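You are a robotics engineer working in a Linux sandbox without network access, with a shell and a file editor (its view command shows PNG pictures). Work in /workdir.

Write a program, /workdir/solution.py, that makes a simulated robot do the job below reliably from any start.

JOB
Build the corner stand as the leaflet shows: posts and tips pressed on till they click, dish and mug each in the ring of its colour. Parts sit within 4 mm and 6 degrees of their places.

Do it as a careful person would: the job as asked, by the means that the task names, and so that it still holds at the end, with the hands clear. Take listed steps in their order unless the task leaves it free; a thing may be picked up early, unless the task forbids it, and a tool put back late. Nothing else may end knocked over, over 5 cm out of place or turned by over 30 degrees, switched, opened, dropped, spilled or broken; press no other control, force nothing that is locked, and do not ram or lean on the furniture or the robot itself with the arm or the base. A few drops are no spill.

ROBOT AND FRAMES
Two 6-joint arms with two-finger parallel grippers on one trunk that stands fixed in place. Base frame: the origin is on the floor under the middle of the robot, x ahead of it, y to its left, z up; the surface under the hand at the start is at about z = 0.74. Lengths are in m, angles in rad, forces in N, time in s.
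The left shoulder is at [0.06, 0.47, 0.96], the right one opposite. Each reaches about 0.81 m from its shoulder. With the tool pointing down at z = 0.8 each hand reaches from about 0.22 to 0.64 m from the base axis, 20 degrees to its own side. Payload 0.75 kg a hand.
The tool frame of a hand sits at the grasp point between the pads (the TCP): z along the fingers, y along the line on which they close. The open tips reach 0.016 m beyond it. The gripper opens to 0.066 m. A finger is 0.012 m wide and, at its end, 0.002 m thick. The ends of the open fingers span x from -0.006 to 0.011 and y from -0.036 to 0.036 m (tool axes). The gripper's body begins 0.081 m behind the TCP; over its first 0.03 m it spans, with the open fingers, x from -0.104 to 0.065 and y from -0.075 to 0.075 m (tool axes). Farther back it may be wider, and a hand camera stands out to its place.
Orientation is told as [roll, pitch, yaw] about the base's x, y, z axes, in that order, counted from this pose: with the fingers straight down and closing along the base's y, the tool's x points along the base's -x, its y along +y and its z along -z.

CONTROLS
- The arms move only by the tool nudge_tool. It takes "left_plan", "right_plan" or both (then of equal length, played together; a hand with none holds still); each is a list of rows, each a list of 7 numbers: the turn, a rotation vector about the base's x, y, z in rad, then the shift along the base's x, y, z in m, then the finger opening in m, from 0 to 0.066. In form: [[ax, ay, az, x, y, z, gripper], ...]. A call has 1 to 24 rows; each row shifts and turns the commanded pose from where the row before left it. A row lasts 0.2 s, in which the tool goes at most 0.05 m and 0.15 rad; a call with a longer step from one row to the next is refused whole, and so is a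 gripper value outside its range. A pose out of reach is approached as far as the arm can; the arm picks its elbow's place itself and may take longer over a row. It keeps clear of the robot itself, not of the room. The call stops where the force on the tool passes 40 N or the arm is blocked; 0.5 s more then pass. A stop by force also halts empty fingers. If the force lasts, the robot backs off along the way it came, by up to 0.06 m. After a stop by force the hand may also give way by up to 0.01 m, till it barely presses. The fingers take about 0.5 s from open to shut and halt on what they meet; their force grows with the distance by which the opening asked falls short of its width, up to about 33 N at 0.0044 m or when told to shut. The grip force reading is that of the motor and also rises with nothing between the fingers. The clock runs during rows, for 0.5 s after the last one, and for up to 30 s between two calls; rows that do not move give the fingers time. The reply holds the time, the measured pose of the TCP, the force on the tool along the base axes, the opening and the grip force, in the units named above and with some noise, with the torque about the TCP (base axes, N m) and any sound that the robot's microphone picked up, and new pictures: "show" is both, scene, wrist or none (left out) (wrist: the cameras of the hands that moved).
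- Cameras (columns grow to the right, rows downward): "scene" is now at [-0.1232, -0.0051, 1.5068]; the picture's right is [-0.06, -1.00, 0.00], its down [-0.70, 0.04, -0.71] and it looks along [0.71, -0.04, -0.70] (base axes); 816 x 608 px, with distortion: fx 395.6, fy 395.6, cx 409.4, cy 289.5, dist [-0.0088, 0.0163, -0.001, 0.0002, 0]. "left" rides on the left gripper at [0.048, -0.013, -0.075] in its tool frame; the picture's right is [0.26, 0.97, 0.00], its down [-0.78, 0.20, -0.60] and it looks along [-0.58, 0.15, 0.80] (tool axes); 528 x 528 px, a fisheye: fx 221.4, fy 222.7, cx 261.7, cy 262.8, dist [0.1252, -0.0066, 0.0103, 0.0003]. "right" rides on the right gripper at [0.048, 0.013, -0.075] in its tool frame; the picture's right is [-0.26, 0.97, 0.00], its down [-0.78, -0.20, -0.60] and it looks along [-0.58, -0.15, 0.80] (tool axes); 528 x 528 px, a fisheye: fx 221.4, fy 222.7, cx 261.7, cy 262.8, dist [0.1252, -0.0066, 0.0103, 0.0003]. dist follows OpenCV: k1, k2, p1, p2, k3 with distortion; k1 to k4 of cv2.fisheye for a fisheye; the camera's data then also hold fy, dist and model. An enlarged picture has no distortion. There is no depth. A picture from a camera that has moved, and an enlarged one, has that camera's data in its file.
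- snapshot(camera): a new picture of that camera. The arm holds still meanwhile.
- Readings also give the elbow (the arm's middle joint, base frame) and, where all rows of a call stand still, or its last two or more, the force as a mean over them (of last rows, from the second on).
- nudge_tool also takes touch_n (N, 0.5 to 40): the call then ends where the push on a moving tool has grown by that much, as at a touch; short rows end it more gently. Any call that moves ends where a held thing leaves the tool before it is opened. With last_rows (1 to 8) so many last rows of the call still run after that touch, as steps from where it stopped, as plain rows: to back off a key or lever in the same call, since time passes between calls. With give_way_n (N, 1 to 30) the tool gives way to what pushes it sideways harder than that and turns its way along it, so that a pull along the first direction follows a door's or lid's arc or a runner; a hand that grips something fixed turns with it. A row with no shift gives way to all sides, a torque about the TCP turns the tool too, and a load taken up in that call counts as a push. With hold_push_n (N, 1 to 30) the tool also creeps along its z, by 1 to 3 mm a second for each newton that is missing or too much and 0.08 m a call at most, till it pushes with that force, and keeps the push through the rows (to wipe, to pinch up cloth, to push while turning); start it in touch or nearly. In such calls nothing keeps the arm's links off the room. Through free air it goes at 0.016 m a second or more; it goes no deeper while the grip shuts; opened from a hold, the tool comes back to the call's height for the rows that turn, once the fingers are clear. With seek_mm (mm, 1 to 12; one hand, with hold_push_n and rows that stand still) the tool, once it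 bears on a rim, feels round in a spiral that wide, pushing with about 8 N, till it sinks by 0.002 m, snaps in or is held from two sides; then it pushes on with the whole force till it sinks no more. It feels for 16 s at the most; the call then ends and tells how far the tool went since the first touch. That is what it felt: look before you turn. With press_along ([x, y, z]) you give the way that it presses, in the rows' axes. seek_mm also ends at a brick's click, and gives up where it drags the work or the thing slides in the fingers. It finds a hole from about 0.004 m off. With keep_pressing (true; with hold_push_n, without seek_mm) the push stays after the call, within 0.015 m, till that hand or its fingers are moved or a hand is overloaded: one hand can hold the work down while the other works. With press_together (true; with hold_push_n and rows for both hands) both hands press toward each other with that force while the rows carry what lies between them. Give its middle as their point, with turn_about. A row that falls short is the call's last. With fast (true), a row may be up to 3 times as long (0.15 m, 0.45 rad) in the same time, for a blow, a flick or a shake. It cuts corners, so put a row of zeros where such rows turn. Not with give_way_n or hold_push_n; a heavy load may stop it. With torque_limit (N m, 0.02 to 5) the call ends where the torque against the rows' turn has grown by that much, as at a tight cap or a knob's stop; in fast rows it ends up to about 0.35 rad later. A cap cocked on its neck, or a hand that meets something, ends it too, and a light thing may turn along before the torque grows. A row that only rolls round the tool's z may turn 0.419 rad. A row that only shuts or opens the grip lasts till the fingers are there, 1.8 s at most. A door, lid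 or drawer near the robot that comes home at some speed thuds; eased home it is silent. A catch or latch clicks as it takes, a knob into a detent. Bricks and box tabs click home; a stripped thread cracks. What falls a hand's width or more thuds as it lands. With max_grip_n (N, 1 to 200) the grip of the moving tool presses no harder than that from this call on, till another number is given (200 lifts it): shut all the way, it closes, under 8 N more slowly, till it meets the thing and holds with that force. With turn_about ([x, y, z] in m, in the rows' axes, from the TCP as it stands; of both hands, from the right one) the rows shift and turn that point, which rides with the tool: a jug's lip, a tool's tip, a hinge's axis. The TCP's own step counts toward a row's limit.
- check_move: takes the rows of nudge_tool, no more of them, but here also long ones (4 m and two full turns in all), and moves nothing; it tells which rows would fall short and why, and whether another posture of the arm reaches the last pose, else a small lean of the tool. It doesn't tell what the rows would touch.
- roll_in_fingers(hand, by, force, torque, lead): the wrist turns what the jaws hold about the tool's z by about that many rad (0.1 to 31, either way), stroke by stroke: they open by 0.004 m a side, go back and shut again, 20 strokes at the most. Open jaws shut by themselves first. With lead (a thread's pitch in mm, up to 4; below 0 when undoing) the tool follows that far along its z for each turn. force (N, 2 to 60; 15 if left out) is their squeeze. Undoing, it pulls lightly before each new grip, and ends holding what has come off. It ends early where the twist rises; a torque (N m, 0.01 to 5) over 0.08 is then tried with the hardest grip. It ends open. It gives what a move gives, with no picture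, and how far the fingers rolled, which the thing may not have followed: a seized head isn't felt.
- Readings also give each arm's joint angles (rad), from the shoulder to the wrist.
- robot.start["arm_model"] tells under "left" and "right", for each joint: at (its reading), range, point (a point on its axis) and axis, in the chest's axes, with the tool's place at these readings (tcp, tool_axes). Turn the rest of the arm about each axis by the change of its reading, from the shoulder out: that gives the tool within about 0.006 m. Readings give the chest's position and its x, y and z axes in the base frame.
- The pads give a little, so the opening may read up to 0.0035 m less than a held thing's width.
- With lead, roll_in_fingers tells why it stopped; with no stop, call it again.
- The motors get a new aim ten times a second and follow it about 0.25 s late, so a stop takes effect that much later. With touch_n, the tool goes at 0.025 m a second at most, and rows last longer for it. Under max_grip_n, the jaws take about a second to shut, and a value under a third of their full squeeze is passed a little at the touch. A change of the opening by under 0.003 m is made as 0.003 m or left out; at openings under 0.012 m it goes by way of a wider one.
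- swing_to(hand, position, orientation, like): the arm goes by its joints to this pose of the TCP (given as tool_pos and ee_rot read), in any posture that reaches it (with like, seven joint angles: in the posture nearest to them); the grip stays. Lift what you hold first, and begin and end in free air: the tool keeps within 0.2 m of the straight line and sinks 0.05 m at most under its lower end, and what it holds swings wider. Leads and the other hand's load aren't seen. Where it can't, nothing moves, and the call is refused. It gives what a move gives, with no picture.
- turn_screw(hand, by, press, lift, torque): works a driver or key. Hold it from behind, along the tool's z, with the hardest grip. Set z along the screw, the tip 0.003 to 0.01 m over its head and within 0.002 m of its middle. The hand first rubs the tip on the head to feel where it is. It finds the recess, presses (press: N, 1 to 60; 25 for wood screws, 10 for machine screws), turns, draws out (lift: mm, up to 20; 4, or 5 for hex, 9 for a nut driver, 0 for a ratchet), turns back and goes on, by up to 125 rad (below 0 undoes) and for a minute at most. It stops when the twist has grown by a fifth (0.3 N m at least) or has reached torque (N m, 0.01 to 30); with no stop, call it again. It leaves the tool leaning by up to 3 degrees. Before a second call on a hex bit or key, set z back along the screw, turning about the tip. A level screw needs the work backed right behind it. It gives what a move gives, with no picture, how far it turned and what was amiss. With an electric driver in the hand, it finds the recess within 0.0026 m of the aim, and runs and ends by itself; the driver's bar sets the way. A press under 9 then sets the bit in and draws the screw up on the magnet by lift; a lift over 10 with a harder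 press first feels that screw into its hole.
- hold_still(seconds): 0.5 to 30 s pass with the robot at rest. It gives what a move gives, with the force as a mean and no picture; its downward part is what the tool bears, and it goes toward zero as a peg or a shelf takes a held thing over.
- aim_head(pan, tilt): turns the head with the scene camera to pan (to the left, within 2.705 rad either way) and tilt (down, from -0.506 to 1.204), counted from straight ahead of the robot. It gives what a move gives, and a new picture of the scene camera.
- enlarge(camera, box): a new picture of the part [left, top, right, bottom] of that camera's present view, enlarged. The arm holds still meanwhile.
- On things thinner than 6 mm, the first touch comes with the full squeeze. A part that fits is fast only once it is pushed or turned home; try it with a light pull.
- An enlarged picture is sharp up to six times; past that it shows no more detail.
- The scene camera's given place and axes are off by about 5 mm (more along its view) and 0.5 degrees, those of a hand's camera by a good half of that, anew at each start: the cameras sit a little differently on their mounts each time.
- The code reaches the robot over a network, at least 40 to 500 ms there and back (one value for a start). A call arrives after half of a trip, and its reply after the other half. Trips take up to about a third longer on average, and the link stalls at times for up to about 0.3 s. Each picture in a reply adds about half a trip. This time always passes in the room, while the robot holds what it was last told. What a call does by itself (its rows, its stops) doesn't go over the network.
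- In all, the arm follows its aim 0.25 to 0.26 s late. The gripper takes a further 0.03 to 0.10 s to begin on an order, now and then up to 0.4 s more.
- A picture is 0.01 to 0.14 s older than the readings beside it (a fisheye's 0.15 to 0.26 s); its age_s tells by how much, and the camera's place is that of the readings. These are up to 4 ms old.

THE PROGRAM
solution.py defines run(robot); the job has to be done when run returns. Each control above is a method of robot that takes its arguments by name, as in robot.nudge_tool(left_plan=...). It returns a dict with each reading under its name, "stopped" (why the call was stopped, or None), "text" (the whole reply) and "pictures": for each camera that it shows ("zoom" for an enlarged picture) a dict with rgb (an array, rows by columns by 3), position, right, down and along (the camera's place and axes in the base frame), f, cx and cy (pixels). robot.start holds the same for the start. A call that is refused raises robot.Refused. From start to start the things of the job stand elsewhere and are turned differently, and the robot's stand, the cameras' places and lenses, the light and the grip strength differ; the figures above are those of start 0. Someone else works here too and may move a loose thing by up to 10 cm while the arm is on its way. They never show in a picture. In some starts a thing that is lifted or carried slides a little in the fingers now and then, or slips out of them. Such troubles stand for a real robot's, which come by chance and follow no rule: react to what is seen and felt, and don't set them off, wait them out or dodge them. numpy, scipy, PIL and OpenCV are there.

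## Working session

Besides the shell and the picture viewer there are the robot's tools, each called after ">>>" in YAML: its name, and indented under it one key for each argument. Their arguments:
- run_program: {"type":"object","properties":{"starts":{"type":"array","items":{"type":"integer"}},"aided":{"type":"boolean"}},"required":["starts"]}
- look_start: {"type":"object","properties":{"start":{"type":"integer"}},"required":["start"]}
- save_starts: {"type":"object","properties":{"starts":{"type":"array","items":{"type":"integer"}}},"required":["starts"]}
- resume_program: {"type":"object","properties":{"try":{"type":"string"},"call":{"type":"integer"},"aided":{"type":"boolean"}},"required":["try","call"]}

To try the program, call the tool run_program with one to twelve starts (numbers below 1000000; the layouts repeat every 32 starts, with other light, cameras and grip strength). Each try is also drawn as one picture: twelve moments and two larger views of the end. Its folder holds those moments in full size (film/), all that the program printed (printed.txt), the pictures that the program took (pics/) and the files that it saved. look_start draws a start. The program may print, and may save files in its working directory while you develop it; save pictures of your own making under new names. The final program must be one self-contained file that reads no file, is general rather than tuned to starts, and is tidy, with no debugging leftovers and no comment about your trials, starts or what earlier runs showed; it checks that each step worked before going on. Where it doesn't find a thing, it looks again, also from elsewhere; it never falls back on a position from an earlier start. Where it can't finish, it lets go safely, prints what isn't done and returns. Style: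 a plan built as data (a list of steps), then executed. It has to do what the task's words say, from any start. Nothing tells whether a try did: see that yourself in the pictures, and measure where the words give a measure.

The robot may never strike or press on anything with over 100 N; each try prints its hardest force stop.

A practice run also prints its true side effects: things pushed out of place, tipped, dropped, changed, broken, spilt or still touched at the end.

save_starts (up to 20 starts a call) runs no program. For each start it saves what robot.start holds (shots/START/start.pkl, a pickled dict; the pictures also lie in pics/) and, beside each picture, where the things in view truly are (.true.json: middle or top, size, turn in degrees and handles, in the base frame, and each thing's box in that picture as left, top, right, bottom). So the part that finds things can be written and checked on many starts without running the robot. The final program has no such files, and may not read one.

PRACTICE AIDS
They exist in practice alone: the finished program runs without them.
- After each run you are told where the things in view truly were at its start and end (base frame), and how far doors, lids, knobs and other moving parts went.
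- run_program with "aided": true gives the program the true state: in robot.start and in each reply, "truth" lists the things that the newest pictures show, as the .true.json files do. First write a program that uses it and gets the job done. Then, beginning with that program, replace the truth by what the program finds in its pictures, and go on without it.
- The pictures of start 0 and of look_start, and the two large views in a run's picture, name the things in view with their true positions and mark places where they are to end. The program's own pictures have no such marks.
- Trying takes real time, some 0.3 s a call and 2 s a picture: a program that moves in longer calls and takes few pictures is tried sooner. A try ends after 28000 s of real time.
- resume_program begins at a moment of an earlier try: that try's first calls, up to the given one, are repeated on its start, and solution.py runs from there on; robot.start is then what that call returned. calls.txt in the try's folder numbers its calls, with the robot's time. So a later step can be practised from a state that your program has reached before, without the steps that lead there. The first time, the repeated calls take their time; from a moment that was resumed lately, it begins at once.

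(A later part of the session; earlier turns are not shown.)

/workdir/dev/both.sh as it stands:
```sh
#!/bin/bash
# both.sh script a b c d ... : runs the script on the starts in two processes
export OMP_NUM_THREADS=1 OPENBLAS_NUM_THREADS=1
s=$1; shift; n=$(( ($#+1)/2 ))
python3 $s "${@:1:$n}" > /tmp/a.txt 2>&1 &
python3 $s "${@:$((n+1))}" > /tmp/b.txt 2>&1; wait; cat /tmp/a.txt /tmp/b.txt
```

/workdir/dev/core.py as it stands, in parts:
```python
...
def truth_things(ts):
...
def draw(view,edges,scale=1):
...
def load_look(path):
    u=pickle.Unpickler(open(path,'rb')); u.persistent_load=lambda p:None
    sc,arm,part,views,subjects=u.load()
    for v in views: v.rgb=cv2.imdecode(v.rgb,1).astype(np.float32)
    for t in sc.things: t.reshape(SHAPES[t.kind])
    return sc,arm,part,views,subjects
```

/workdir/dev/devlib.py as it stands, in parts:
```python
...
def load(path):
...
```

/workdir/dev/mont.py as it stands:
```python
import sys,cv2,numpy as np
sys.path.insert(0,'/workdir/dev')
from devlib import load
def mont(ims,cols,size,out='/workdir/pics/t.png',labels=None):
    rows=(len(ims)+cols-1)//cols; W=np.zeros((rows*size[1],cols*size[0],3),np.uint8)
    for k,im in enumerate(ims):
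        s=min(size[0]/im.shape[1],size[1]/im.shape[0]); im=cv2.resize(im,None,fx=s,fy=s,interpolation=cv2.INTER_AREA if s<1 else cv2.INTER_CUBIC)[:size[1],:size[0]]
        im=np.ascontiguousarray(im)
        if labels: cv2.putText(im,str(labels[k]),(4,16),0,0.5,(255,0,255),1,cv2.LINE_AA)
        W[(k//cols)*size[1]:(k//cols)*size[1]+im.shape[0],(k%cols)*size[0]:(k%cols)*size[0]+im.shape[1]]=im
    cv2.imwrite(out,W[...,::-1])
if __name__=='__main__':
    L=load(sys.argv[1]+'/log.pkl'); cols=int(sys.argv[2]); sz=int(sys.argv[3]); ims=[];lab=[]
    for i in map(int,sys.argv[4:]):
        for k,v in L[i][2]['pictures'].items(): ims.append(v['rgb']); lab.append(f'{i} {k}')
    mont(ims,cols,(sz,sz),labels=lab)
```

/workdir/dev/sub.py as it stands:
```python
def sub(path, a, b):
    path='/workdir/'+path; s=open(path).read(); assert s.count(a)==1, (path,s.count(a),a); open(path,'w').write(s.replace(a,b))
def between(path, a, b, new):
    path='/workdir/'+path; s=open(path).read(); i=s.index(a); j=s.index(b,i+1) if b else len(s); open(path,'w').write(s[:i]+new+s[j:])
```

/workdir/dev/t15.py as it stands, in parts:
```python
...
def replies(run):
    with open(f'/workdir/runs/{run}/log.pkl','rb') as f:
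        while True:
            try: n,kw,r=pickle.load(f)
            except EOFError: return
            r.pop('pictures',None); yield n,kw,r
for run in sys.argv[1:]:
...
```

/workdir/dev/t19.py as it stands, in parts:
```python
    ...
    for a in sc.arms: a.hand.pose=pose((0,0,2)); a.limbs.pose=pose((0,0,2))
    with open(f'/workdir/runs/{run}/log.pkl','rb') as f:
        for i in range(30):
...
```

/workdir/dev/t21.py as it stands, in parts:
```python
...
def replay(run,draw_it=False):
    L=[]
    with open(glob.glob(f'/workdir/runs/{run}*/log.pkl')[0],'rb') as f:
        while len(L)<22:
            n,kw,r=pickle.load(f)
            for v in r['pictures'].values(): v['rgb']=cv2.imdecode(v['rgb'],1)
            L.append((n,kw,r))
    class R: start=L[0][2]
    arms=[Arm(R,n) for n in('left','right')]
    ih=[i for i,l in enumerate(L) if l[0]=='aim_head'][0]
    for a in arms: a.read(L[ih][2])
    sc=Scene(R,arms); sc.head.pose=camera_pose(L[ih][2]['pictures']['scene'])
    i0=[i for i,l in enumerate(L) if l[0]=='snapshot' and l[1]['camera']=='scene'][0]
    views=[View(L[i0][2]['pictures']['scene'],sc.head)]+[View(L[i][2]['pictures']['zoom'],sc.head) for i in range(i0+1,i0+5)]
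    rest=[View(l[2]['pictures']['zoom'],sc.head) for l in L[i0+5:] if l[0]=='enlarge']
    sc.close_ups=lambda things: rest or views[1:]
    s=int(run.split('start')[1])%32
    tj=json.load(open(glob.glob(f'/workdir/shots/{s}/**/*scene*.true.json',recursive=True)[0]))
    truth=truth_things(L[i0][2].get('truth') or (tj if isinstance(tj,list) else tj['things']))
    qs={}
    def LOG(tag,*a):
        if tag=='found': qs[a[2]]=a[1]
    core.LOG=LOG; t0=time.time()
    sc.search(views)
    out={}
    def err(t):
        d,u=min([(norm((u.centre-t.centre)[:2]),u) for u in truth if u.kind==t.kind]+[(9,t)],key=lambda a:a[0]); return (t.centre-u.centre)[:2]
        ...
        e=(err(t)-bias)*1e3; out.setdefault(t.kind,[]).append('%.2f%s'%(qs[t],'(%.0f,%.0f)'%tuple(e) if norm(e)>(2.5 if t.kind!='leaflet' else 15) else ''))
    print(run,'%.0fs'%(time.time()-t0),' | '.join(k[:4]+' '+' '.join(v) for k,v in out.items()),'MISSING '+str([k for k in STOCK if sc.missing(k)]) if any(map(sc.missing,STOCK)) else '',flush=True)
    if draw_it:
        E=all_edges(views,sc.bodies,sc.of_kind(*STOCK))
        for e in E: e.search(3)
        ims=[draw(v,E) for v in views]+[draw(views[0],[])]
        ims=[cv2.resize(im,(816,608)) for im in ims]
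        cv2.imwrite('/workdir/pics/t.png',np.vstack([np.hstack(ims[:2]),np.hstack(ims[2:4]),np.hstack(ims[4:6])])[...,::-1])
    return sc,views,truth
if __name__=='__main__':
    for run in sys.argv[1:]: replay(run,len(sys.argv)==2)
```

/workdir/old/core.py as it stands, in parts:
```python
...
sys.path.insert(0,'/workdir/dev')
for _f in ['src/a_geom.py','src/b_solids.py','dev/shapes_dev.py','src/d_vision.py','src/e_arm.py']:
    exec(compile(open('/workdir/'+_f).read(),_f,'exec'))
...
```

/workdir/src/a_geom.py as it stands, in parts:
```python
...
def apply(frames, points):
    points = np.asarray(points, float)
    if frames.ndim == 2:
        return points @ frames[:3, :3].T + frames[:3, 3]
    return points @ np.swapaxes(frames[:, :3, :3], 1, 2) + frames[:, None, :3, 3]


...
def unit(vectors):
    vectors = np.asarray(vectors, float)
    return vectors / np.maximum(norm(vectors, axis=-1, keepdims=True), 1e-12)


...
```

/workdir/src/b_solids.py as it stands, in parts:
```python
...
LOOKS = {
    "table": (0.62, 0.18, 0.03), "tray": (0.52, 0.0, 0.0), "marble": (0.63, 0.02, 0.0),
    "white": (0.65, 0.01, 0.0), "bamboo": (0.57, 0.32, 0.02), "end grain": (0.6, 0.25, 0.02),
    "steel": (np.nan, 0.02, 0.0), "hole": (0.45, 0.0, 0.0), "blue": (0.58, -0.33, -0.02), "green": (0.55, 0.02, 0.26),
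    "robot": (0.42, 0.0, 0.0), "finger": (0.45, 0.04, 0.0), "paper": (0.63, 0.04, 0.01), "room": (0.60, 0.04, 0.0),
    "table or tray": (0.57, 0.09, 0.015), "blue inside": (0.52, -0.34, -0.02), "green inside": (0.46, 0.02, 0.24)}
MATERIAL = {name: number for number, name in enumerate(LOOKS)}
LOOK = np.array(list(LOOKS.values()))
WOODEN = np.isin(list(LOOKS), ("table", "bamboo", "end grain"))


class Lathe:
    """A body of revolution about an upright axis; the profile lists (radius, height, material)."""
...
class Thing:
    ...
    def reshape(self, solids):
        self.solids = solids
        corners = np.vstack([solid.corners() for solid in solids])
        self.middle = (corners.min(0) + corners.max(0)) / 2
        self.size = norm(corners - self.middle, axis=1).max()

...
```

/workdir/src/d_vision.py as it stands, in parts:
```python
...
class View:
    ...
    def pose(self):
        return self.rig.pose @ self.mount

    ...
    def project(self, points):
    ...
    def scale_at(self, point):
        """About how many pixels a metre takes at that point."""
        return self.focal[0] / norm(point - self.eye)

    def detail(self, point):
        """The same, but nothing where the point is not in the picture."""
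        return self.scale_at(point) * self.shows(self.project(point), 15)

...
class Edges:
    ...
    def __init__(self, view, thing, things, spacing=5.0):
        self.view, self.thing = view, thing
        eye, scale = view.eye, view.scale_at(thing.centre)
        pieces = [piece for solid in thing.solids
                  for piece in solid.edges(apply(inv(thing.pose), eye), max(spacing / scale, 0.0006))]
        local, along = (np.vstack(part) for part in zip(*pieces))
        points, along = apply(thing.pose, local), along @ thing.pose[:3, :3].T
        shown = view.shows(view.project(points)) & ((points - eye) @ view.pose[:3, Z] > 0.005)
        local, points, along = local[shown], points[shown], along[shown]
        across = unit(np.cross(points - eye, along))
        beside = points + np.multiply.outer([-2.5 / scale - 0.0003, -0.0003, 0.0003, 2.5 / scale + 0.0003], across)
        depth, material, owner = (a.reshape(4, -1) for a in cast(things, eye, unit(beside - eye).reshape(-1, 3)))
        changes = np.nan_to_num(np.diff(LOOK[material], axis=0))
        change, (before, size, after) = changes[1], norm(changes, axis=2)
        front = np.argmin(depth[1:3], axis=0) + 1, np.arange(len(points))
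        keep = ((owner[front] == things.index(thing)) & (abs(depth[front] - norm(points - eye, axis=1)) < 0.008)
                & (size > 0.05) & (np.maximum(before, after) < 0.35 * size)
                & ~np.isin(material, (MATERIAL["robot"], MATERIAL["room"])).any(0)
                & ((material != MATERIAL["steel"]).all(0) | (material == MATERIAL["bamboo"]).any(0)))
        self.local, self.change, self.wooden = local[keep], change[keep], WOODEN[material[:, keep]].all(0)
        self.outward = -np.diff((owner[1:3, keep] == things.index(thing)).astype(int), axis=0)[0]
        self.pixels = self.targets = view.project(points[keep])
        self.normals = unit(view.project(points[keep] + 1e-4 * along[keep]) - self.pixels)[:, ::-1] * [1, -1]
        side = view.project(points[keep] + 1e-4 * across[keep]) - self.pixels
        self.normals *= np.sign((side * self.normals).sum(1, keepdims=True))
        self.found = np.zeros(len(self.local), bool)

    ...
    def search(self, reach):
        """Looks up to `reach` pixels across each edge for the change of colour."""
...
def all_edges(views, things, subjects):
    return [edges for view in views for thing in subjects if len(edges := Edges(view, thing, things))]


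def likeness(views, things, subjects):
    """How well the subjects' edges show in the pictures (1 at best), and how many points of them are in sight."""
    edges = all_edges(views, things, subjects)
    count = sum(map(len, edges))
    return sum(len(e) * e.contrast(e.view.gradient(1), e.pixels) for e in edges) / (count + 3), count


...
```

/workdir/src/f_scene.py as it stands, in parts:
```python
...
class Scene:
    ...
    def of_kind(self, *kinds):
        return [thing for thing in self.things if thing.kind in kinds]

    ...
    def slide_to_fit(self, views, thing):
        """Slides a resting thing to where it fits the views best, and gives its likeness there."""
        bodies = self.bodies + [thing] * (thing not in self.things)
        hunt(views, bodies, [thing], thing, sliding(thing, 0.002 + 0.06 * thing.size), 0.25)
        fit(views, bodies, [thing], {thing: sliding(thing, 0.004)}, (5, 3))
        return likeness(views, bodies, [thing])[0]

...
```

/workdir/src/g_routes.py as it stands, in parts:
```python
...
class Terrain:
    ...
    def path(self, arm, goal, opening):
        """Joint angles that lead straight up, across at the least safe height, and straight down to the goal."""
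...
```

View /workdir/pics/t.png

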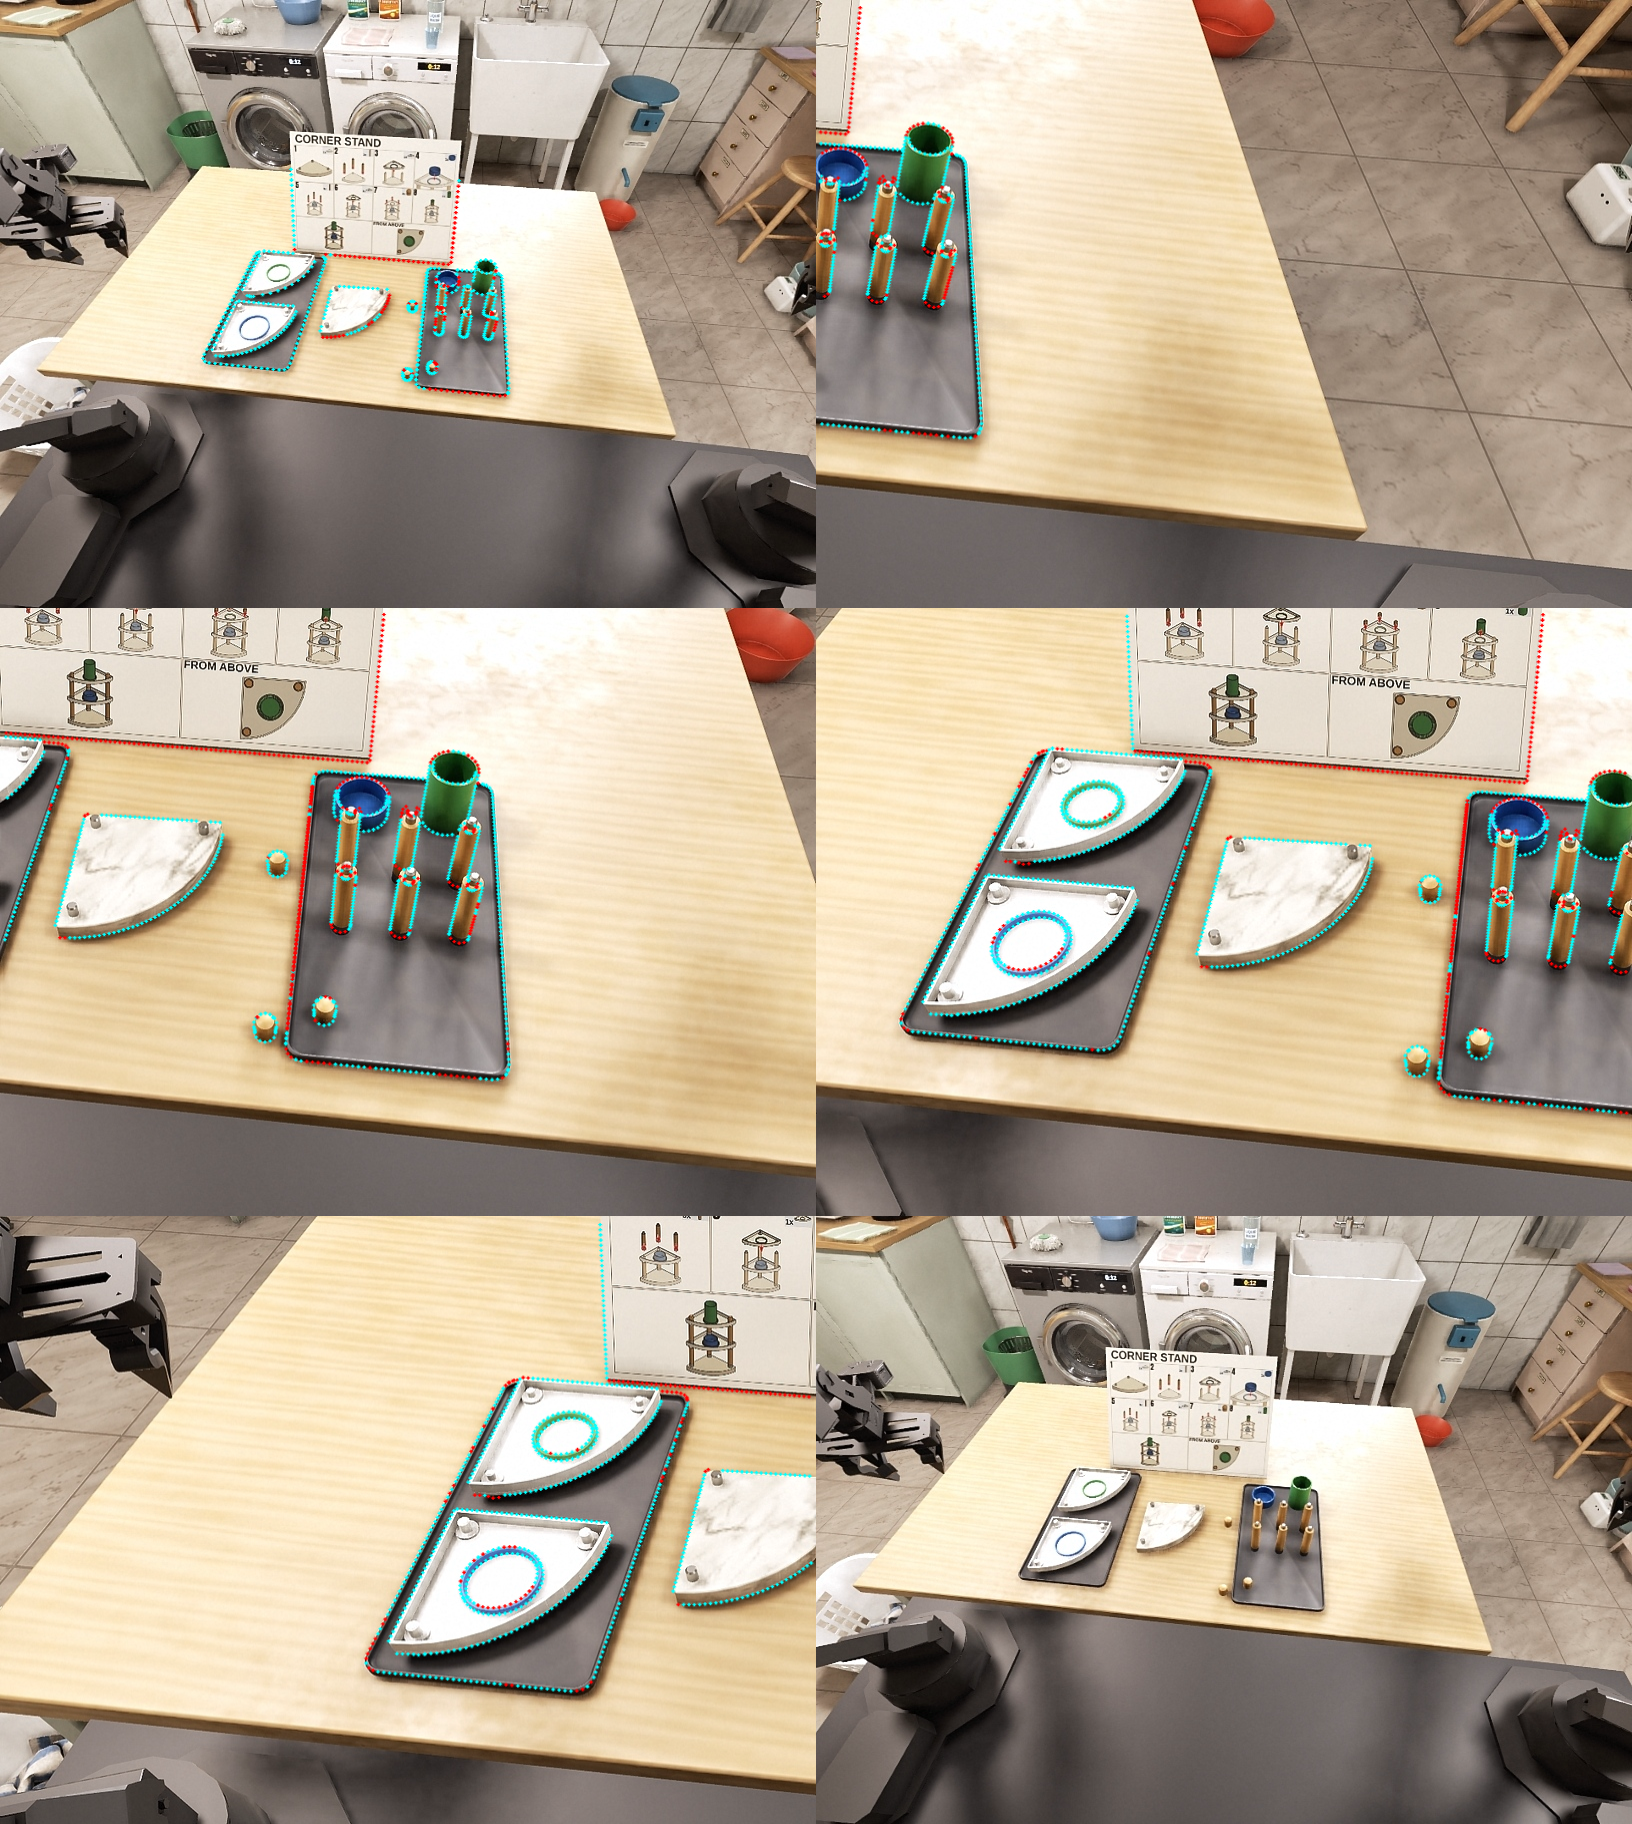

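```bash
cd /workdir && for s in 3 7 10 15; do dev/brief.sh 025_start$s | awk -v s=$s 'BEGIN{p=0} /^==/{p=($2 ~ "start"s"$")} p' | cut -c1-170; done; grep -h "recheck" runs/025_start{2,3,7,10,13,15,31}/dev.log | head -20
```

```text
== /workdir/runs/025_start3
32 t290 #4 tip(aside) l c5.9 l0.30 | **41 #6 PRINT Trouble: the left camera does not show the tip where expected  minq 0.65/-0.02 n2
53 t347 #6 tip(aside) l c6.2 l0.40 | stop  minq 0.68/0.55 n4
78 t396 #10 post l c1.0 l0.40 | **81 #11 PRINT Trouble: the left camera does not show the post where expected  minq 0.63/0.63 n1
90 t419 #11 post l c1.0 l0.60 | seat | d(0.2,1.1) | snap@3.0  minq 0.74/0.54 n6
124 t479 #17 post l c0.2 l0.30 | seat | d(0.6,1.2) | snap@8.0  minq 0.79/0.64 n6
163 t540 #23 post l c1.7 l0.70 | **166 #24 PRINT Trouble: the left camera does not show the post where expected  minq 0.61/0.61 n1
175 t558 #24 post l c2.1 l0.80 | seat | d(0.5,1.3) | snap@5.5  minq 0.60/0.56 n6
212 t627 #30 soap shelf l c0.3 l0.00 | seat | d(0.7,1.3) | d(0.5,0.4)  minq 0.73/0.76 n7
251 t695 #37 dish l c1.9 l0.70 | seat | d(0.2,1.1) | d(0.6,0.8)  minq 0.75/0.74 n7
287 t770 #44 post l c0.3 l0.50 | seat | d(0.1,0.8) | snap@5.5  minq 0.77/0.67 n6
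325 t848 #50 post l c1.4 l0.70 | seat | d(1.9,-1.4) | snap@10.5  minq 0.73/0.64 n6
366 t929 #56 post l c2.8 l0.80 | seat | d(0.6,1.8) | snap@13.0  minq 0.73/0.69 n6
406 t1010 #62 mug shelf l c0.2 l0.10 | seat | d(0.5,1.9) | d(0.9,1.3)  minq 0.78/0.77 n7
444 t1085 #69 tip l c1.1 l0.30 | seat | d(1.0,6.9) | d(0.9,3.1) | snap@20.0  minq 0.78/0.55 n6
499 t1214 #75 tip l c1.1 l0.30 | seat | d(0.8,6.4) | snap@13.0  minq 0.80/0.67 n5
542 t1305 #80 tip l c1.6 l0.50 | seat | d(0.2,7.2) | d(0.2,4.2) | snap@16.0  minq 0.78/0.65 n6
593 t1432 #86 mug r c10.4 l1.00 | stop  minq 0.57/0.57 n4
618 t1483 #90 mug l c0.2 l0.45 | seat | d(1.6,0.3) | d(2.6,0.6) | **670 #97 PRINT The stand is built.  minq 0.73/0.32 n7
**670 #97 end
== /workdir/runs/025_start7
29 t265 #4 post r c1.5 l0.70 | seat | d(1.0,1.6) | d(0.6,1.7) | snap@16.0  minq 0.64/0.71 n7
89 t372 #11 post r c0.4 l0.30 | seat | d(0.5,1.7) | snap@3.0  minq 0.77/0.72 n6
125 t436 #17 post r c0.8 l0.50 | seat | d(0.3,1.7) | snap@10.5  minq 0.73/0.69 n6
164 t507 #23 soap shelf l c0.4 l0.00 | seat | d(0.8,2.4) | d(1.2,1.8)  minq 0.80/0.74 n7
202 t576 #30 dish r c0.5 l0.45 | seat | d(1.2,1.2) | d(0.4,0.6)  minq 0.83/0.60 n7
241 t655 #37 post r c1.4 l0.80 | seat | d(0.9,1.) | snap@15.5  minq 0.83/0.69 n6
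283 t744 #43 post r c0.6 l0.40 | seat | d(0.4,2.8) | snap@15.5  minq 0.82/0.68 n6
326 t834 #49 post r c0.9 l0.60 | seat | d(0.2,1.4) | snap@10.5  minq 0.80/0.64 n6
367 t930 #55 mug shelf l c0.3 l0.20 | seat | d(1.1,3.2) | d(0.9,1.3)  minq 0.79/0.72 n7
409 t1019 #62 tip r c3.6 l0.90 | seat | d(0.6,4.9) | snap@5.5  minq 0.50/0.64 n5
448 t1114 #67 tip r c1.8 l0.60 | seat | d(0.8,7.3) | snap@18.0  minq 0.81/0.67 n5
489 t1232 #72 tip r c10.2 l0.13 | **494 #73 PRINT Trouble: the tip lies another way round  minq 0.78/0.65 n1
503 t1259 #73 tip l c1.4 l0.50 | seat | d(0.5,5.9) | snap  minq 0.83/0.72 n5
543 t1377 #78 mug r c1.3 l0.75 | seat | d(1.6,4.9) | **598 #87 PRINT Trouble: the right camera does not show the mug where expected  minq 0.61/0.17 n9
seat | d(1.5,-1.3) | d(1.4,0.6) | **651 #92 PRINT The stand is built.  minq 0.74/0.20 n5
**651 #92 end
== /workdir/runs/025_start10
31 t278 #4 post l c1.4 l0.60 | seat | d(0.8,1.4) | snap@8.0  minq 0.77/0.71 n6
69 t350 #10 post r c0.7 l0.50 | seat | d(0.4,0.7) | snap@10.5  minq 0.83/0.66 n6
111 t417 #16 post r c1.4 l0.60 | seat | d(2.9,-2.9) | snap@10.5  minq 0.78/0.66 n6
151 t482 #22 soap shelf l c0.3 l0.10 | seat | d(1.1,5.5) | d(0.6,0.3)  minq 0.58/0.95 n7
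193 t547 #29 dish r c0.9 l0.55 | seat | d(1.9,2.1) | d(1.9,0.4)  minq 0.84/0.50 n7
237 t618 #36 post l c2.7 l0.80 | seat | d(0.7,0.9) | snap@13.0  minq 0.83/0.73 n6
284 t704 #42 post r c0.9 l0.60 | seat | d(0.6,4.4) | snap@10.5  minq 0.85/0.73 n6
332 t797 #48 post r c1.1 l0.70 | seat | d(2.1,0.3) | snap@15.5  minq 0.83/0.68 n6
375 t887 #54 mug shelf l c0.2 l0.10 | seat | d(0.5,0.1) | d(0.3,0.5)  minq 0.91/0.89 n7
420 t972 #61 tip l c2.4 l0.70 | seat | d(0.9,6.8) | d(0.3,1.3) | snap@4.0  minq 0.73/0.66 n6
473 t1074 #67 tip r c2.1 l0.80 | seat | d(0.4,6.3) | snap@10.5  minq 0.83/0.73 n5
510 t1160 #72 tip r c2.9 l0.80 | seat | d(0.5,7.) | snap@15.5  minq 0.78/0.74 n5
546 t1252 #77 mug r c1.3 l0.80 | seat | d(0.4,1.2) | d(1.1,0.8) | **600 #84 PRINT The stand is built.  minq 0.65/0.48 n7
**600 #84 end
== /workdir/runs/025_start15
32 t279 #4 post r c4.1 l0.80 | seat | d(1.2,0.4) | snap@10.5  minq 0.68/0.61 n6
75 t357 #10 post r c1.9 l0.60 | seat | d(0.7,1.2) | snap@13.0  minq 0.75/0.52 n6
116 t432 #16 post r c0.8 l0.50 | seat | d(0.4,5.2) | snap@15.5  minq 0.70/0.60 n6
159 t510 #22 soap shelf l c1.8 l0.70 | seat | d(0.5,0.1) | d(1.1,1.2)  minq 0.49/0.86 n7
201 t591 #29 dish r c1.0 l0.55 | seat | d(0.9,0.4) | d(1.3,0.7)  minq 0.80/0.57 n7
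241 t669 #36 post r c2.9 l0.90 | seat | d(1.4,0.6) | snap@5.5  minq 0.68/0.50 n6
278 t753 #42 post r c1.5 l0.80 | seat | d(0.2,0.1) | snap@18.0  minq 0.74/0.53 n6
321 t852 #48 post r c0.8 l0.60 | seat | d(0.5,2.2) | snap@15.5  minq 0.80/0.62 n6
362 t947 #54 mug shelf l c1.1 l0.50 | seat | d(1.2,4.2) | d(0.6,-3.6)  minq 0.81/0.66 n7
405 t1043 #61 tip l c1.6 l0.50 | seat | d(0.9,6.6) | d(0.5,3.6) | snap@24.0  minq 0.74/0.64 n6
465 t1197 #67 tip r c4.1 l0.90 | seat | d(1.1,6.) | snap@10.5  minq 0.43/0.70 n5
506 t1305 #72 tip r c2.1 l0.80 | seat | d(1.2,6.9) | snap@18.0  minq 0.80/0.69 n5
545 t1431 #77 mug r c1.3 l0.80 | seat | d(0.3,0.7) | d(1.9,0.5) | **601 #84 PRINT The stand is built.  minq 0.59/0.43 n7
**601 #84 end
```

```bash
cd /workdir && dev/both.sh dev/t21.py 025_start2 025_start3 025_start7 025_start10 025_start13 025_start15 025_start31 025_start4
```

```text
025_start2 69s tray 0.75(1,480) 0.68 | leaf 0.77 | base 0.89 | mug  0.87(-2,2) | soap 0.75(-3,0) | post 0.71(6,-3) 0.71(4,-3) 0.67(-6,3) 0.63(-6,3) 0.60(-7,3) 0.55(-6,2) | mug 0.74(4,-1) | dish 0.83 | tip 0.81 0.72 0.69 
Traceback (most recent call last):
  File "/workdir/dev/t21.py", line 45, in <module>
    for run in sys.argv[1:]: replay(run,len(sys.argv)==2)
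                             ~~~~~~^^^^^^^^^^^^^^^^^^^^^^
  File "/workdir/dev/t21.py", line 10, in replay
    n,kw,r=pickle.load(f)
           ~~~~~~~~~~~^^^
EOFError: Ran out of input
Traceback (most recent call last):
  File "/workdir/dev/t21.py", line 45, in <module>
    for run in sys.argv[1:]: replay(run,len(sys.argv)==2)
                             ~~~~~~^^^^^^^^^^^^^^^^^^^^^^
  File "/workdir/dev/t21.py", line 10, in replay
    n,kw,r=pickle.load(f)
           ~~~~~~~~~~~^^^
EOFError: Ran out of input
```

```bash
cd /workdir && python3 - <<'E'
import sys; sys.path.insert(0,'dev')
from sub import *
sub('dev/t21.py',"glob.glob(f'/workdir/runs/{run}*/log.pkl')[0]","f'/workdir/runs/{run}/log.pkl'")
sub('dev/t21.py',"            n,kw,r=pickle.load(f)\n","            try: n,kw,r=pickle.load(f)\n            except EOFError: break\n")
sub('dev/t21.py',"truth=truth_things(L[i0][2].get('truth') or (tj if isinstance(tj,list) else tj['things']))","truth=truth_things((L[i0][2].get('truth') or [])+(tj if isinstance(tj,list) else tj['things']))")
sub('dev/t21.py',"    return sc,views,truth","    return sc,views,truth,bias")
E
cat > dev/t22.py <<'E'
import sys; sys.path.insert(0,'/workdir/dev')
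from t21 import *
sc,views,truth,bias=replay(sys.argv[1])
for t in sc.of_kind('post'):
    u=min([u for u in truth if u.kind=='post'],key=lambda u:norm(u.centre-t.centre)); t.found=t.pose; t.pose=pose(np.r_[bias,0])@u.pose
for t in sc.of_kind('post'):
    P=t.pose; d=unit((t.centre-views[0].eye)*(1,1,0)); q=[]
    for s in np.arange(-10,10.1,2)*1e-3:
        t.pose=pose(s*d)@P; q.append(likeness(views,sc.bodies,[t])[0])
    t.pose=P; print(np.round(q,2))
c=np.mean([t.centre for t in sc.of_kind('post')],0); v=max(views,key=lambda v:v.detail(c)-0.1*norm(v.project(c)-v.middle))
E=all_edges(views,sc.bodies,sc.of_kind('post'))
for e in E: e.search(3)
x,y=(v.project(c)*4).astype(int)
ims=[draw(v,e_,4)[max(y-400,0):y+400,max(x-400,0):x+400] for e_ in (E,[])]
cv2.imwrite('/workdir/pics/t.png',np.hstack(ims)[...,::-1])
E
OMP_NUM_THREADS=1 python3 dev/t22.py 025_start2
```

```text
025_start2 75s tray 0.75 0.68 | leaf 0.77 | base 0.89 | mug  0.87(-2,2) | soap 0.75(-3,0) | post 0.71(6,-3) 0.71(4,-3) 0.67(-6,3) 0.63(-6,3) 0.60(-7,3) 0.55(-6,2) | mug 0.74(4,-1) | dish 0.83 | tip 0.81 0.72 0.69 
[0.59 0.62 0.71 0.75 0.71 0.68 0.67 0.74 0.72 0.66 0.56]
[0.56 0.62 0.65 0.62 0.63 0.62 0.68 0.66 0.62 0.54 0.47]
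[0.55 0.6  0.67 0.67 0.62 0.59 0.6  0.64 0.62 0.53 0.47]
[0.53 0.6  0.67 0.65 0.62 0.57 0.64 0.64 0.58 0.49 0.44]
[0.5  0.56 0.57 0.54 0.52 0.54 0.59 0.55 0.49 0.43 0.39]
[0.45 0.49 0.55 0.57 0.55 0.51 0.54 0.57 0.52 0.44 0.41]
```

View /workdir/pics/t.png

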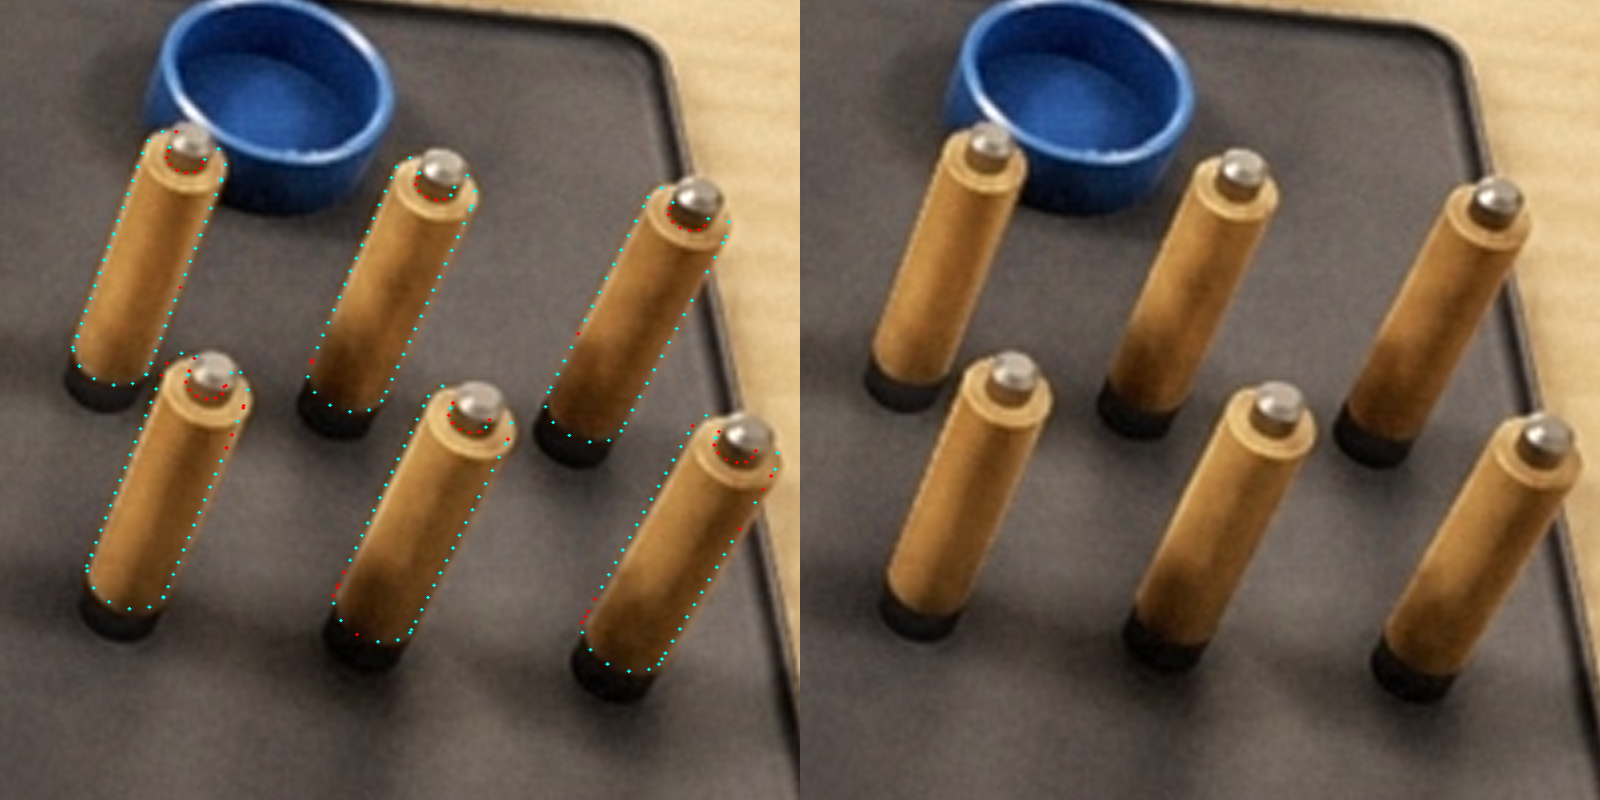

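```bash
cd /workdir && cat > dev/t23.py <<'E'
# likeness curves of posts along the line of sight for post models; caches surveys
import sys; sys.path.insert(0,'/workdir/dev')
from t21 import *
import os
def get(run):
    f=f'/tmp/sv_{run}.pk'
    if not os.path.exists(f):
        sc,views,truth,bias=replay(run); sc.robot=None; sc.close_ups=None
        for a in sc.arms: a.robot=None
        for v in views: v.gradients={}
        pickle.dump((sc,views,truth,bias),open(f,'wb'))
    return pickle.load(open(f,'rb'))
if __name__=='__main__':
    for r in sys.argv[1:]: get(r)
E
dev/both.sh dev/t23.py 025_start2 025_start3 025_start7 025_start10 025_start13 025_start15 025_start31 025_start4
```

```text
025_start2 69s tray 0.75 0.68 | leaf 0.77 | base 0.89 | mug  0.87(-2,2) | soap 0.75(-3,0) | post 0.71(6,-3) 0.71(4,-3) 0.67(-6,3) 0.63(-6,3) 0.60(-7,3) 0.55(-6,2) | mug 0.74(4,-1) | dish 0.83 | tip 0.81 0.72 0.69 
025_start3 68s tray 0.85 0.56(-2,3) | leaf 0.85 | mug  0.91(-5,1) | base 0.91 | soap 0.86(-5,-0) | post 0.68(5,-0) 0.70(6,-0) 0.67(8,-1) 0.57(-4,-0) 0.60(7,-0) 0.55(-4,-0) | mug 0.76 | dish 0.81 | tip 0.83 0.73 0.68(0,-3) 
025_start7 46s tray 0.84(3,2) 0.68(1,5) | leaf 0.84 | base 0.91(0,3) | mug  0.68(-0,5) | soap 0.63(-2,4) | post 0.74(-5,2) 0.66 0.62(-5,2) 0.61(-6,2) 0.55 0.55 | mug 0.74(4,1) | dish 0.80 | tip 0.62 0.56 MISSING ['tip']
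025_start10 55s tray 0.77(4,4) 0.75 | leaf 0.81 | soap 0.98(1,3) | mug  0.93(2,2) | base 0.85 | post 0.72(-6,1) 0.66(-7,2) 0.64(5,-2) 0.64(4,-0) 0.62(-6,2) 0.59 | mug 0.85 | dish 0.83 | tip 0.78 0.77 0.76 
025_start13 53s tray 0.76(-4,2) 0.71 | leaf 0.95 | soap 0.99(-4,-0) | mug  0.94(-5,1) | base 0.75 | post 0.68(-4,2) 0.65(-4,2) 0.64(-5,2) 0.59(-5,1) 0.57(-4,2) 0.53 | mug 0.90 | dish 0.76 | tip 0.72 0.69 0.63 
025_start15 60s tray 0.44 0.40(-1,3) | leaf 0.77 | soap 0.95(-1,2) | mug  0.80 | base 0.71 | post 0.71(-3,2) 0.67(-4,2) 0.62(-3,1) 0.60(-4,2) 0.60(-4,1) 0.57(-4,1) | mug 0.89 | dish 0.83 | tip 0.67 0.66 0.55 
025_start31 51s tray 0.79 0.68(-2,3) | leaf 0.83 | soap 0.98(-2,2) | mug  0.97(-2,2) | base 0.87 | post 0.67(-5,2) 0.67(-5,2) 0.63(-4,2) 0.61(6,-0) 0.59(-5,1) 0.57(-5,1) | mug 0.76 | dish 0.82 | tip 0.83 0.78 0.57 
025_start4 54s tray 0.75 0.44(1,3) | leaf 0.66 | soap 0.95(-2,1) | base 0.89 | mug  0.80(-3,0) | post 0.68(-5,-0) 0.67(6,-0) 0.59(-4,-0) 0.54(-4,1) 0.59(-4,1) 0.51(11,-1) | mug 0.91 | dish 0.79 | tip 0.82 0.80 0.70 
```

```bash
cd /workdir && cat > /tmp/c.py <<'E'
import sys; sys.path.insert(0,'/workdir/dev')
from core import *
ims=[]
for run,i in [('025_start2',11),('025_start3',17),('025_start7',11),('025_start10',10),('025_start15',10),('025_start4',12)]:
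  for k in (0,1):
    sc,arm,part,views,subjects=load_look('/workdir/runs/%s/look%03d.pk'%(run,i+k+ (0)))
    v=views[0]; posts=[t for t in sc.of_kind('post') if not t.in_hand]
    t=max(posts,key=lambda t:v.detail(apply(t.pose,(0,0,.088))))
    c=v.project(apply(t.pose,(0,0,.085))); h=int(0.022*v.scale_at(apply(t.pose,(0,0,.088)))); x,y=c.astype(int)+300
    ims.append(cv2.resize(np.pad(v.rgb.astype(np.uint8),((300,300),(300,300),(0,0)))[y-h:y+h,x-h:x+h],(260,260),interpolation=cv2.INTER_CUBIC))
cv2.imwrite('/workdir/pics/t.png',np.vstack([np.hstack(ims[:6]),np.hstack(ims[6:])])[...,::-1])
E
python3 /tmp/c.py
```

```text
Traceback (most recent call last):
  File "/tmp/c.py", line 10, in <module>
    ims.append(cv2.resize(np.pad(v.rgb.astype(np.uint8),((300,300),(300,300),(0,0)))[y-h:y+h,x-h:x+h],(260,260),interpolation=cv2.INTER_CUBIC))
               ~~~~~~~~~~^^^^^^^^^^^^^^^^^^^^^^^^^^^^^^^^^^^^^^^^^^^^^^^^^^^^^^^^^^^^^^^^^^^^^^^^^^^^^^^^^^^^^^^^^^^^^^^^^^^^^^^^^^^^^^^^^^^^^
cv2.error: OpenCV(4.12.0) /io/opencv/modules/imgproc/src/resize.cpp:4208: error: (-215:Assertion failed) !ssize.empty() in function 'resize'
```

```bash
cd /workdir && sed -i 's/posts=\[t for t in sc.of_kind(.post.) if not t.in_hand\]/posts=sc.of_kind("post")/; s/h=int(0.022\*v.scale_at(apply(t.pose,(0,0,.088))))/h=min(250,int(0.022*v.scale_at(apply(t.pose,(0,0,.088)))))/; s/c.astype(int)+300/c.clip(0,527).astype(int)+300/' /tmp/c.py && python3 /tmp/c.py && echo ok
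```

```text
ok
```

View /workdir/pics/t.png

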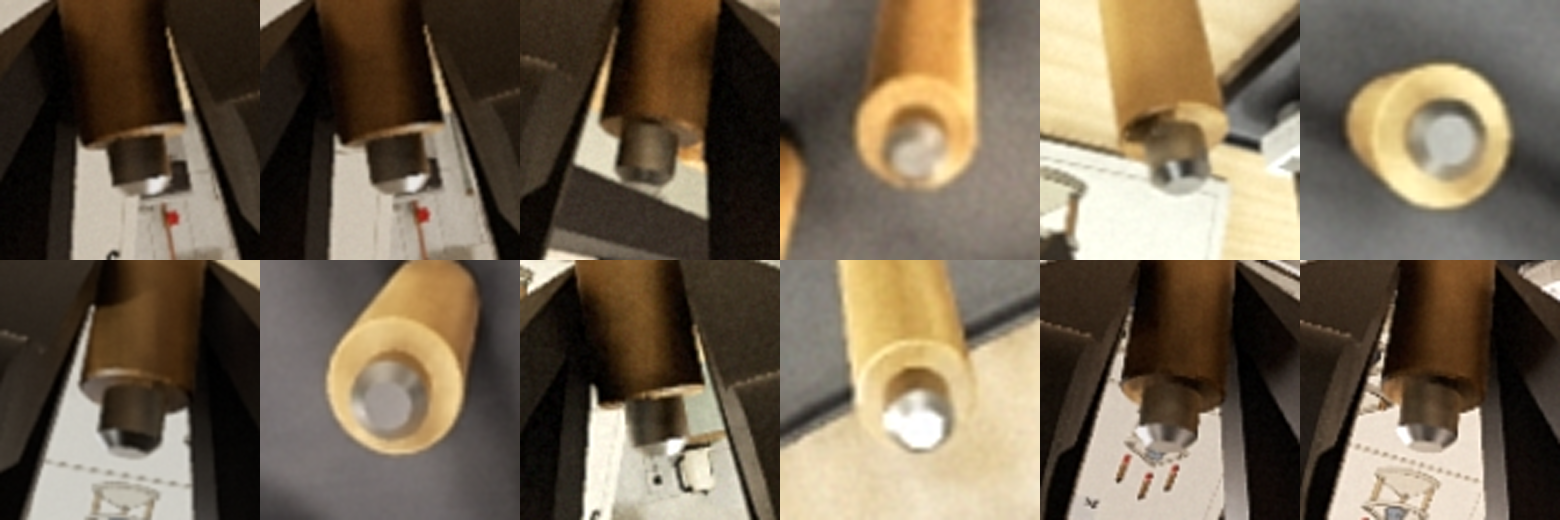

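```bash
cd /workdir && cp -r src old/v7 && python3 - <<'E'
import sys; sys.path.insert(0,'dev')
from sub import *
sub('src/b_solids.py','''"steel": (np.nan, 0.02, 0.0), "hole": (0.45, 0.0, 0.0), "blue": (0.58, -0.33, -0.02), "green": (0.55, 0.02, 0.26),''','''"steel": (np.nan, 0.02, 0.0), "mirrored bamboo": (0.51, 0.26, 0.02), "hole": (0.45, 0.0, 0.0),
    "blue": (0.58, -0.33, -0.02), "green": (0.55, 0.02, 0.26),''')
sub('src/b_solids.py','''WOODEN = np.isin(list(LOOKS), ("table", "bamboo", "end grain"))''','''WOODEN = np.isin(list(LOOKS), ("table", "bamboo", "end grain"))
BAMBOO = np.isin(list(LOOKS), ("bamboo", "end grain", "mirrored bamboo"))''')
sub('src/d_vision.py','''(material == MATERIAL["bamboo"]).any(0)''','''BAMBOO[material].any(0)''')
E
cat > dev/t24.py <<'E'
import sys; sys.path.insert(0,'/workdir/dev')
from t23 import *
def post(sh,side,head=0.0925):
    return [Lathe([(0, 0, None), (0.009, 0, "steel"), (0.009, 0.0123, "steel"), (0.009, POST_RISE, "bamboo"),
                    (0.004, POST_RISE, sh), (0.004, head, side), (0.0025,0.094,'steel'),(0, 0.094, "steel")])]
V={'A':SHAPES['post'],'B':post('bamboo','mirrored bamboo'),'C':post('end grain','mirrored bamboo'),'D':post('bamboo','room'),'E':post('bamboo','bamboo'),'F':post('end grain','room')}
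for run in sys.argv[1:]:
    sc,views,truth,bias=get(run); posts=sc.of_kind('post')
    for t in posts:
        u=min([u for u in truth if u.kind=='post'],key=lambda u:norm(u.centre-t.centre)); t.pose=t.true=pose(np.r_[bias,0])@u.pose
    for k,S in V.items():
        for t in posts: t.reshape(S)
        errs=[];qs=[]
        for t in posts:
            d=unit((t.centre-views[0].eye)*(1,1,0))
            for s in(-5,5):
                t.pose=pose(s*1e-3*d)@t.true; qs.append(sc.slide_to_fit(views,t)); errs.append((t.place-t.true[:3,3])@d*1e3)
            t.pose=t.true
        print(run,k,'q%.2f'%np.mean(qs),'rms %.1f'%np.sqrt(np.mean(np.square(errs))),np.round(errs).astype(int),flush=True)
E
dev/both.sh dev/t24.py 025_start2 025_start3 025_start7 025_start10 025_start13 025_start15 025_start31 025_start4
```

```text
025_start2 A q0.64 rms 5.4 [-5  7  5  5 -6 -6 -7  4 -8  1 -6  0]
025_start2 B q0.64 rms 4.7 [-5 -5 -6  0 -5 -2 -7 -6 -7 -1  0  0]
025_start2 C q0.80 rms 1.2 [ 0  0 -1 -1 -1 -1 -1 -1 -2 -2 -1 -1]
025_start2 D q0.77 rms 0.8 [ 1  1  0 -1  0  0 -1 -1 -1 -2  0  0]
025_start2 E q0.76 rms 1.2 [ 0  0 -2 -1 -1 -1 -2 -2 -2 -2  0  0]
025_start2 F q0.80 rms 0.9 [ 0  0 -1 -1  0  0 -1 -1 -2 -2  0  0]
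025_start3 A q0.64 rms 4.8 [ 0  0 -5  6 -3  8  1  1 -4  7 -3  8]
025_start3 B q0.64 rms 2.5 [ 2  2  0  1 -4  2  2  2 -4  2  3  4]
025_start3 C q0.81 rms 1.1 [1 0 0 0 2 2 1 1 1 1 2 2]
025_start3 D q0.78 rms 1.6 [ 2  2  0  1 -1  2  2  2 -1  3  1  2]
025_start3 E q0.75 rms 1.1 [1 1 0 0 1 1 1 1 1 1 1 1]
025_start3 F q0.81 rms 2.2 [1 1 0 6 2 2 1 1 1 1 2 2]
025_start7 A q0.63 rms 3.4 [-5  2  0  0 -6  0 -6  0 -6  0 -1 -1]
025_start7 B q0.66 rms 1.1 [-2 -3  0  0  0  0 -1  0 -1  0 -1 -1]
025_start7 C q0.82 rms 0.7 [ 0  0  0  0  0  0 -1 -1 -1 -1 -1 -1]
025_start7 D q0.81 rms 0.5 [ 1  1  0  0  0  0  0  0  0  0 -1 -1]
025_start7 E q0.79 rms 0.8 [ 0  0  0  0  0  0 -1 -1 -1 -1 -1 -1]
025_start7 F q0.83 rms 0.5 [ 0  0  0  0  0  0  0  0 -1 -1 -1 -1]
025_start10 A q0.66 rms 5.5 [-6  5 -7 -7 -6  5  3  4 -6 -6 -6  0]
025_start10 B q0.68 rms 3.8 [-6 -1 -7 -1 -5  0 -1 -1 -6 -5 -1  0]
025_start10 C q0.85 rms 1.1 [-1 -1 -2 -2  0  0 -1 -1 -1 -1 -1  0]
025_start10 D q0.82 rms 0.8 [-1  0 -1 -1  0  0 -1 -1 -1 -1  0  0]
025_start10 E q0.81 rms 1.2 [-1 -1 -2 -2 -1 -1 -1 -1 -1 -1 -1 -1]
025_start10 F q0.84 rms 0.8 [-1 -1 -1 -1  0  0 -1 -1 -1 -1  0  0]
025_start13 A q0.62 rms 4.4 [-5 -5 -4 -4 -5 -5 -5  0 -5 -4 -5  0]
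025_start13 B q0.60 rms 2.1 [-4 -5  1  1 -3  0 -1  0  0  0  0  0]
025_start13 C q0.77 rms 0.5 [1 1 1 1 0 0 0 0 0 0 0 0]
025_start13 D q0.73 rms 0.7 [1 1 1 1 0 0 0 0 1 1 0 0]
025_start13 E q0.72 rms 0.4 [ 0  0  1  1  0  0  0  0  0  0 -1 -1]
025_start13 F q0.75 rms 0.7 [1 1 1 1 0 0 0 0 1 1 0 0]
025_start15 A q0.63 rms 4.3 [-4 -4 -4 -4 -5 -5 -5 -5 -4 -4 -4 -5]
025_start15 B q0.61 rms 3.8 [-4 -2 -4 -4  0  0 -5 -5 -4 -4 -5 -4]
025_start15 C q0.75 rms 0.7 [1 1 1 1 0 0 1 1 1 1 0 1]
025_start15 D q0.70 rms 0.6 [1 1 0 1 0 0 0 0 1 1 0 0]
025_start15 E q0.69 rms 0.4 [1 1 0 0 0 0 0 0 0 0 0 0]
025_start15 F q0.72 rms 0.9 [1 1 1 1 1 0 1 1 1 1 1 1]
025_start31 A q0.64 rms 4.9 [-5 -5 -5 -5 -5 -5 -5 -5 -5 -5  0  5]
025_start31 B q0.62 rms 3.0 [-5  0 -5 -5  0  0 -3  0 -5  0  0  0]
025_start31 C q0.80 rms 0.2 [0 0 0 0 0 0 0 0 0 0 0 0]
025_start31 D q0.76 rms 0.3 [0 0 0 0 1 1 0 0 0 0 0 0]
025_start31 E q0.76 rms 0.3 [0 0 0 0 0 0 0 0 0 0 0 0]
025_start31 F q0.80 rms 0.3 [0 0 0 0 1 1 0 0 0 0 0 0]
025_start4 A q0.60 rms 4.0 [ 0  0 -5  6  1  1 -4 -4 -4 -4 -5  7]
025_start4 B q0.61 rms 3.8 [ 2  2  0  6  1  1 -4 -4 -4 -4 -5  6]
025_start4 C q0.79 rms 0.7 [1 0 0 0 1 1 1 1 1 1 0 0]
025_start4 D q0.75 rms 1.1 [ 2  2  0  0  1  1  1  1  1  1 -1  0]
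025_start4 E q0.71 rms 0.9 [2 2 0 0 1 1 1 1 1 1 0 0]
025_start4 F q0.77 rms 2.0 [1 1 0 6 1 1 1 1 1 1 1 1]
```

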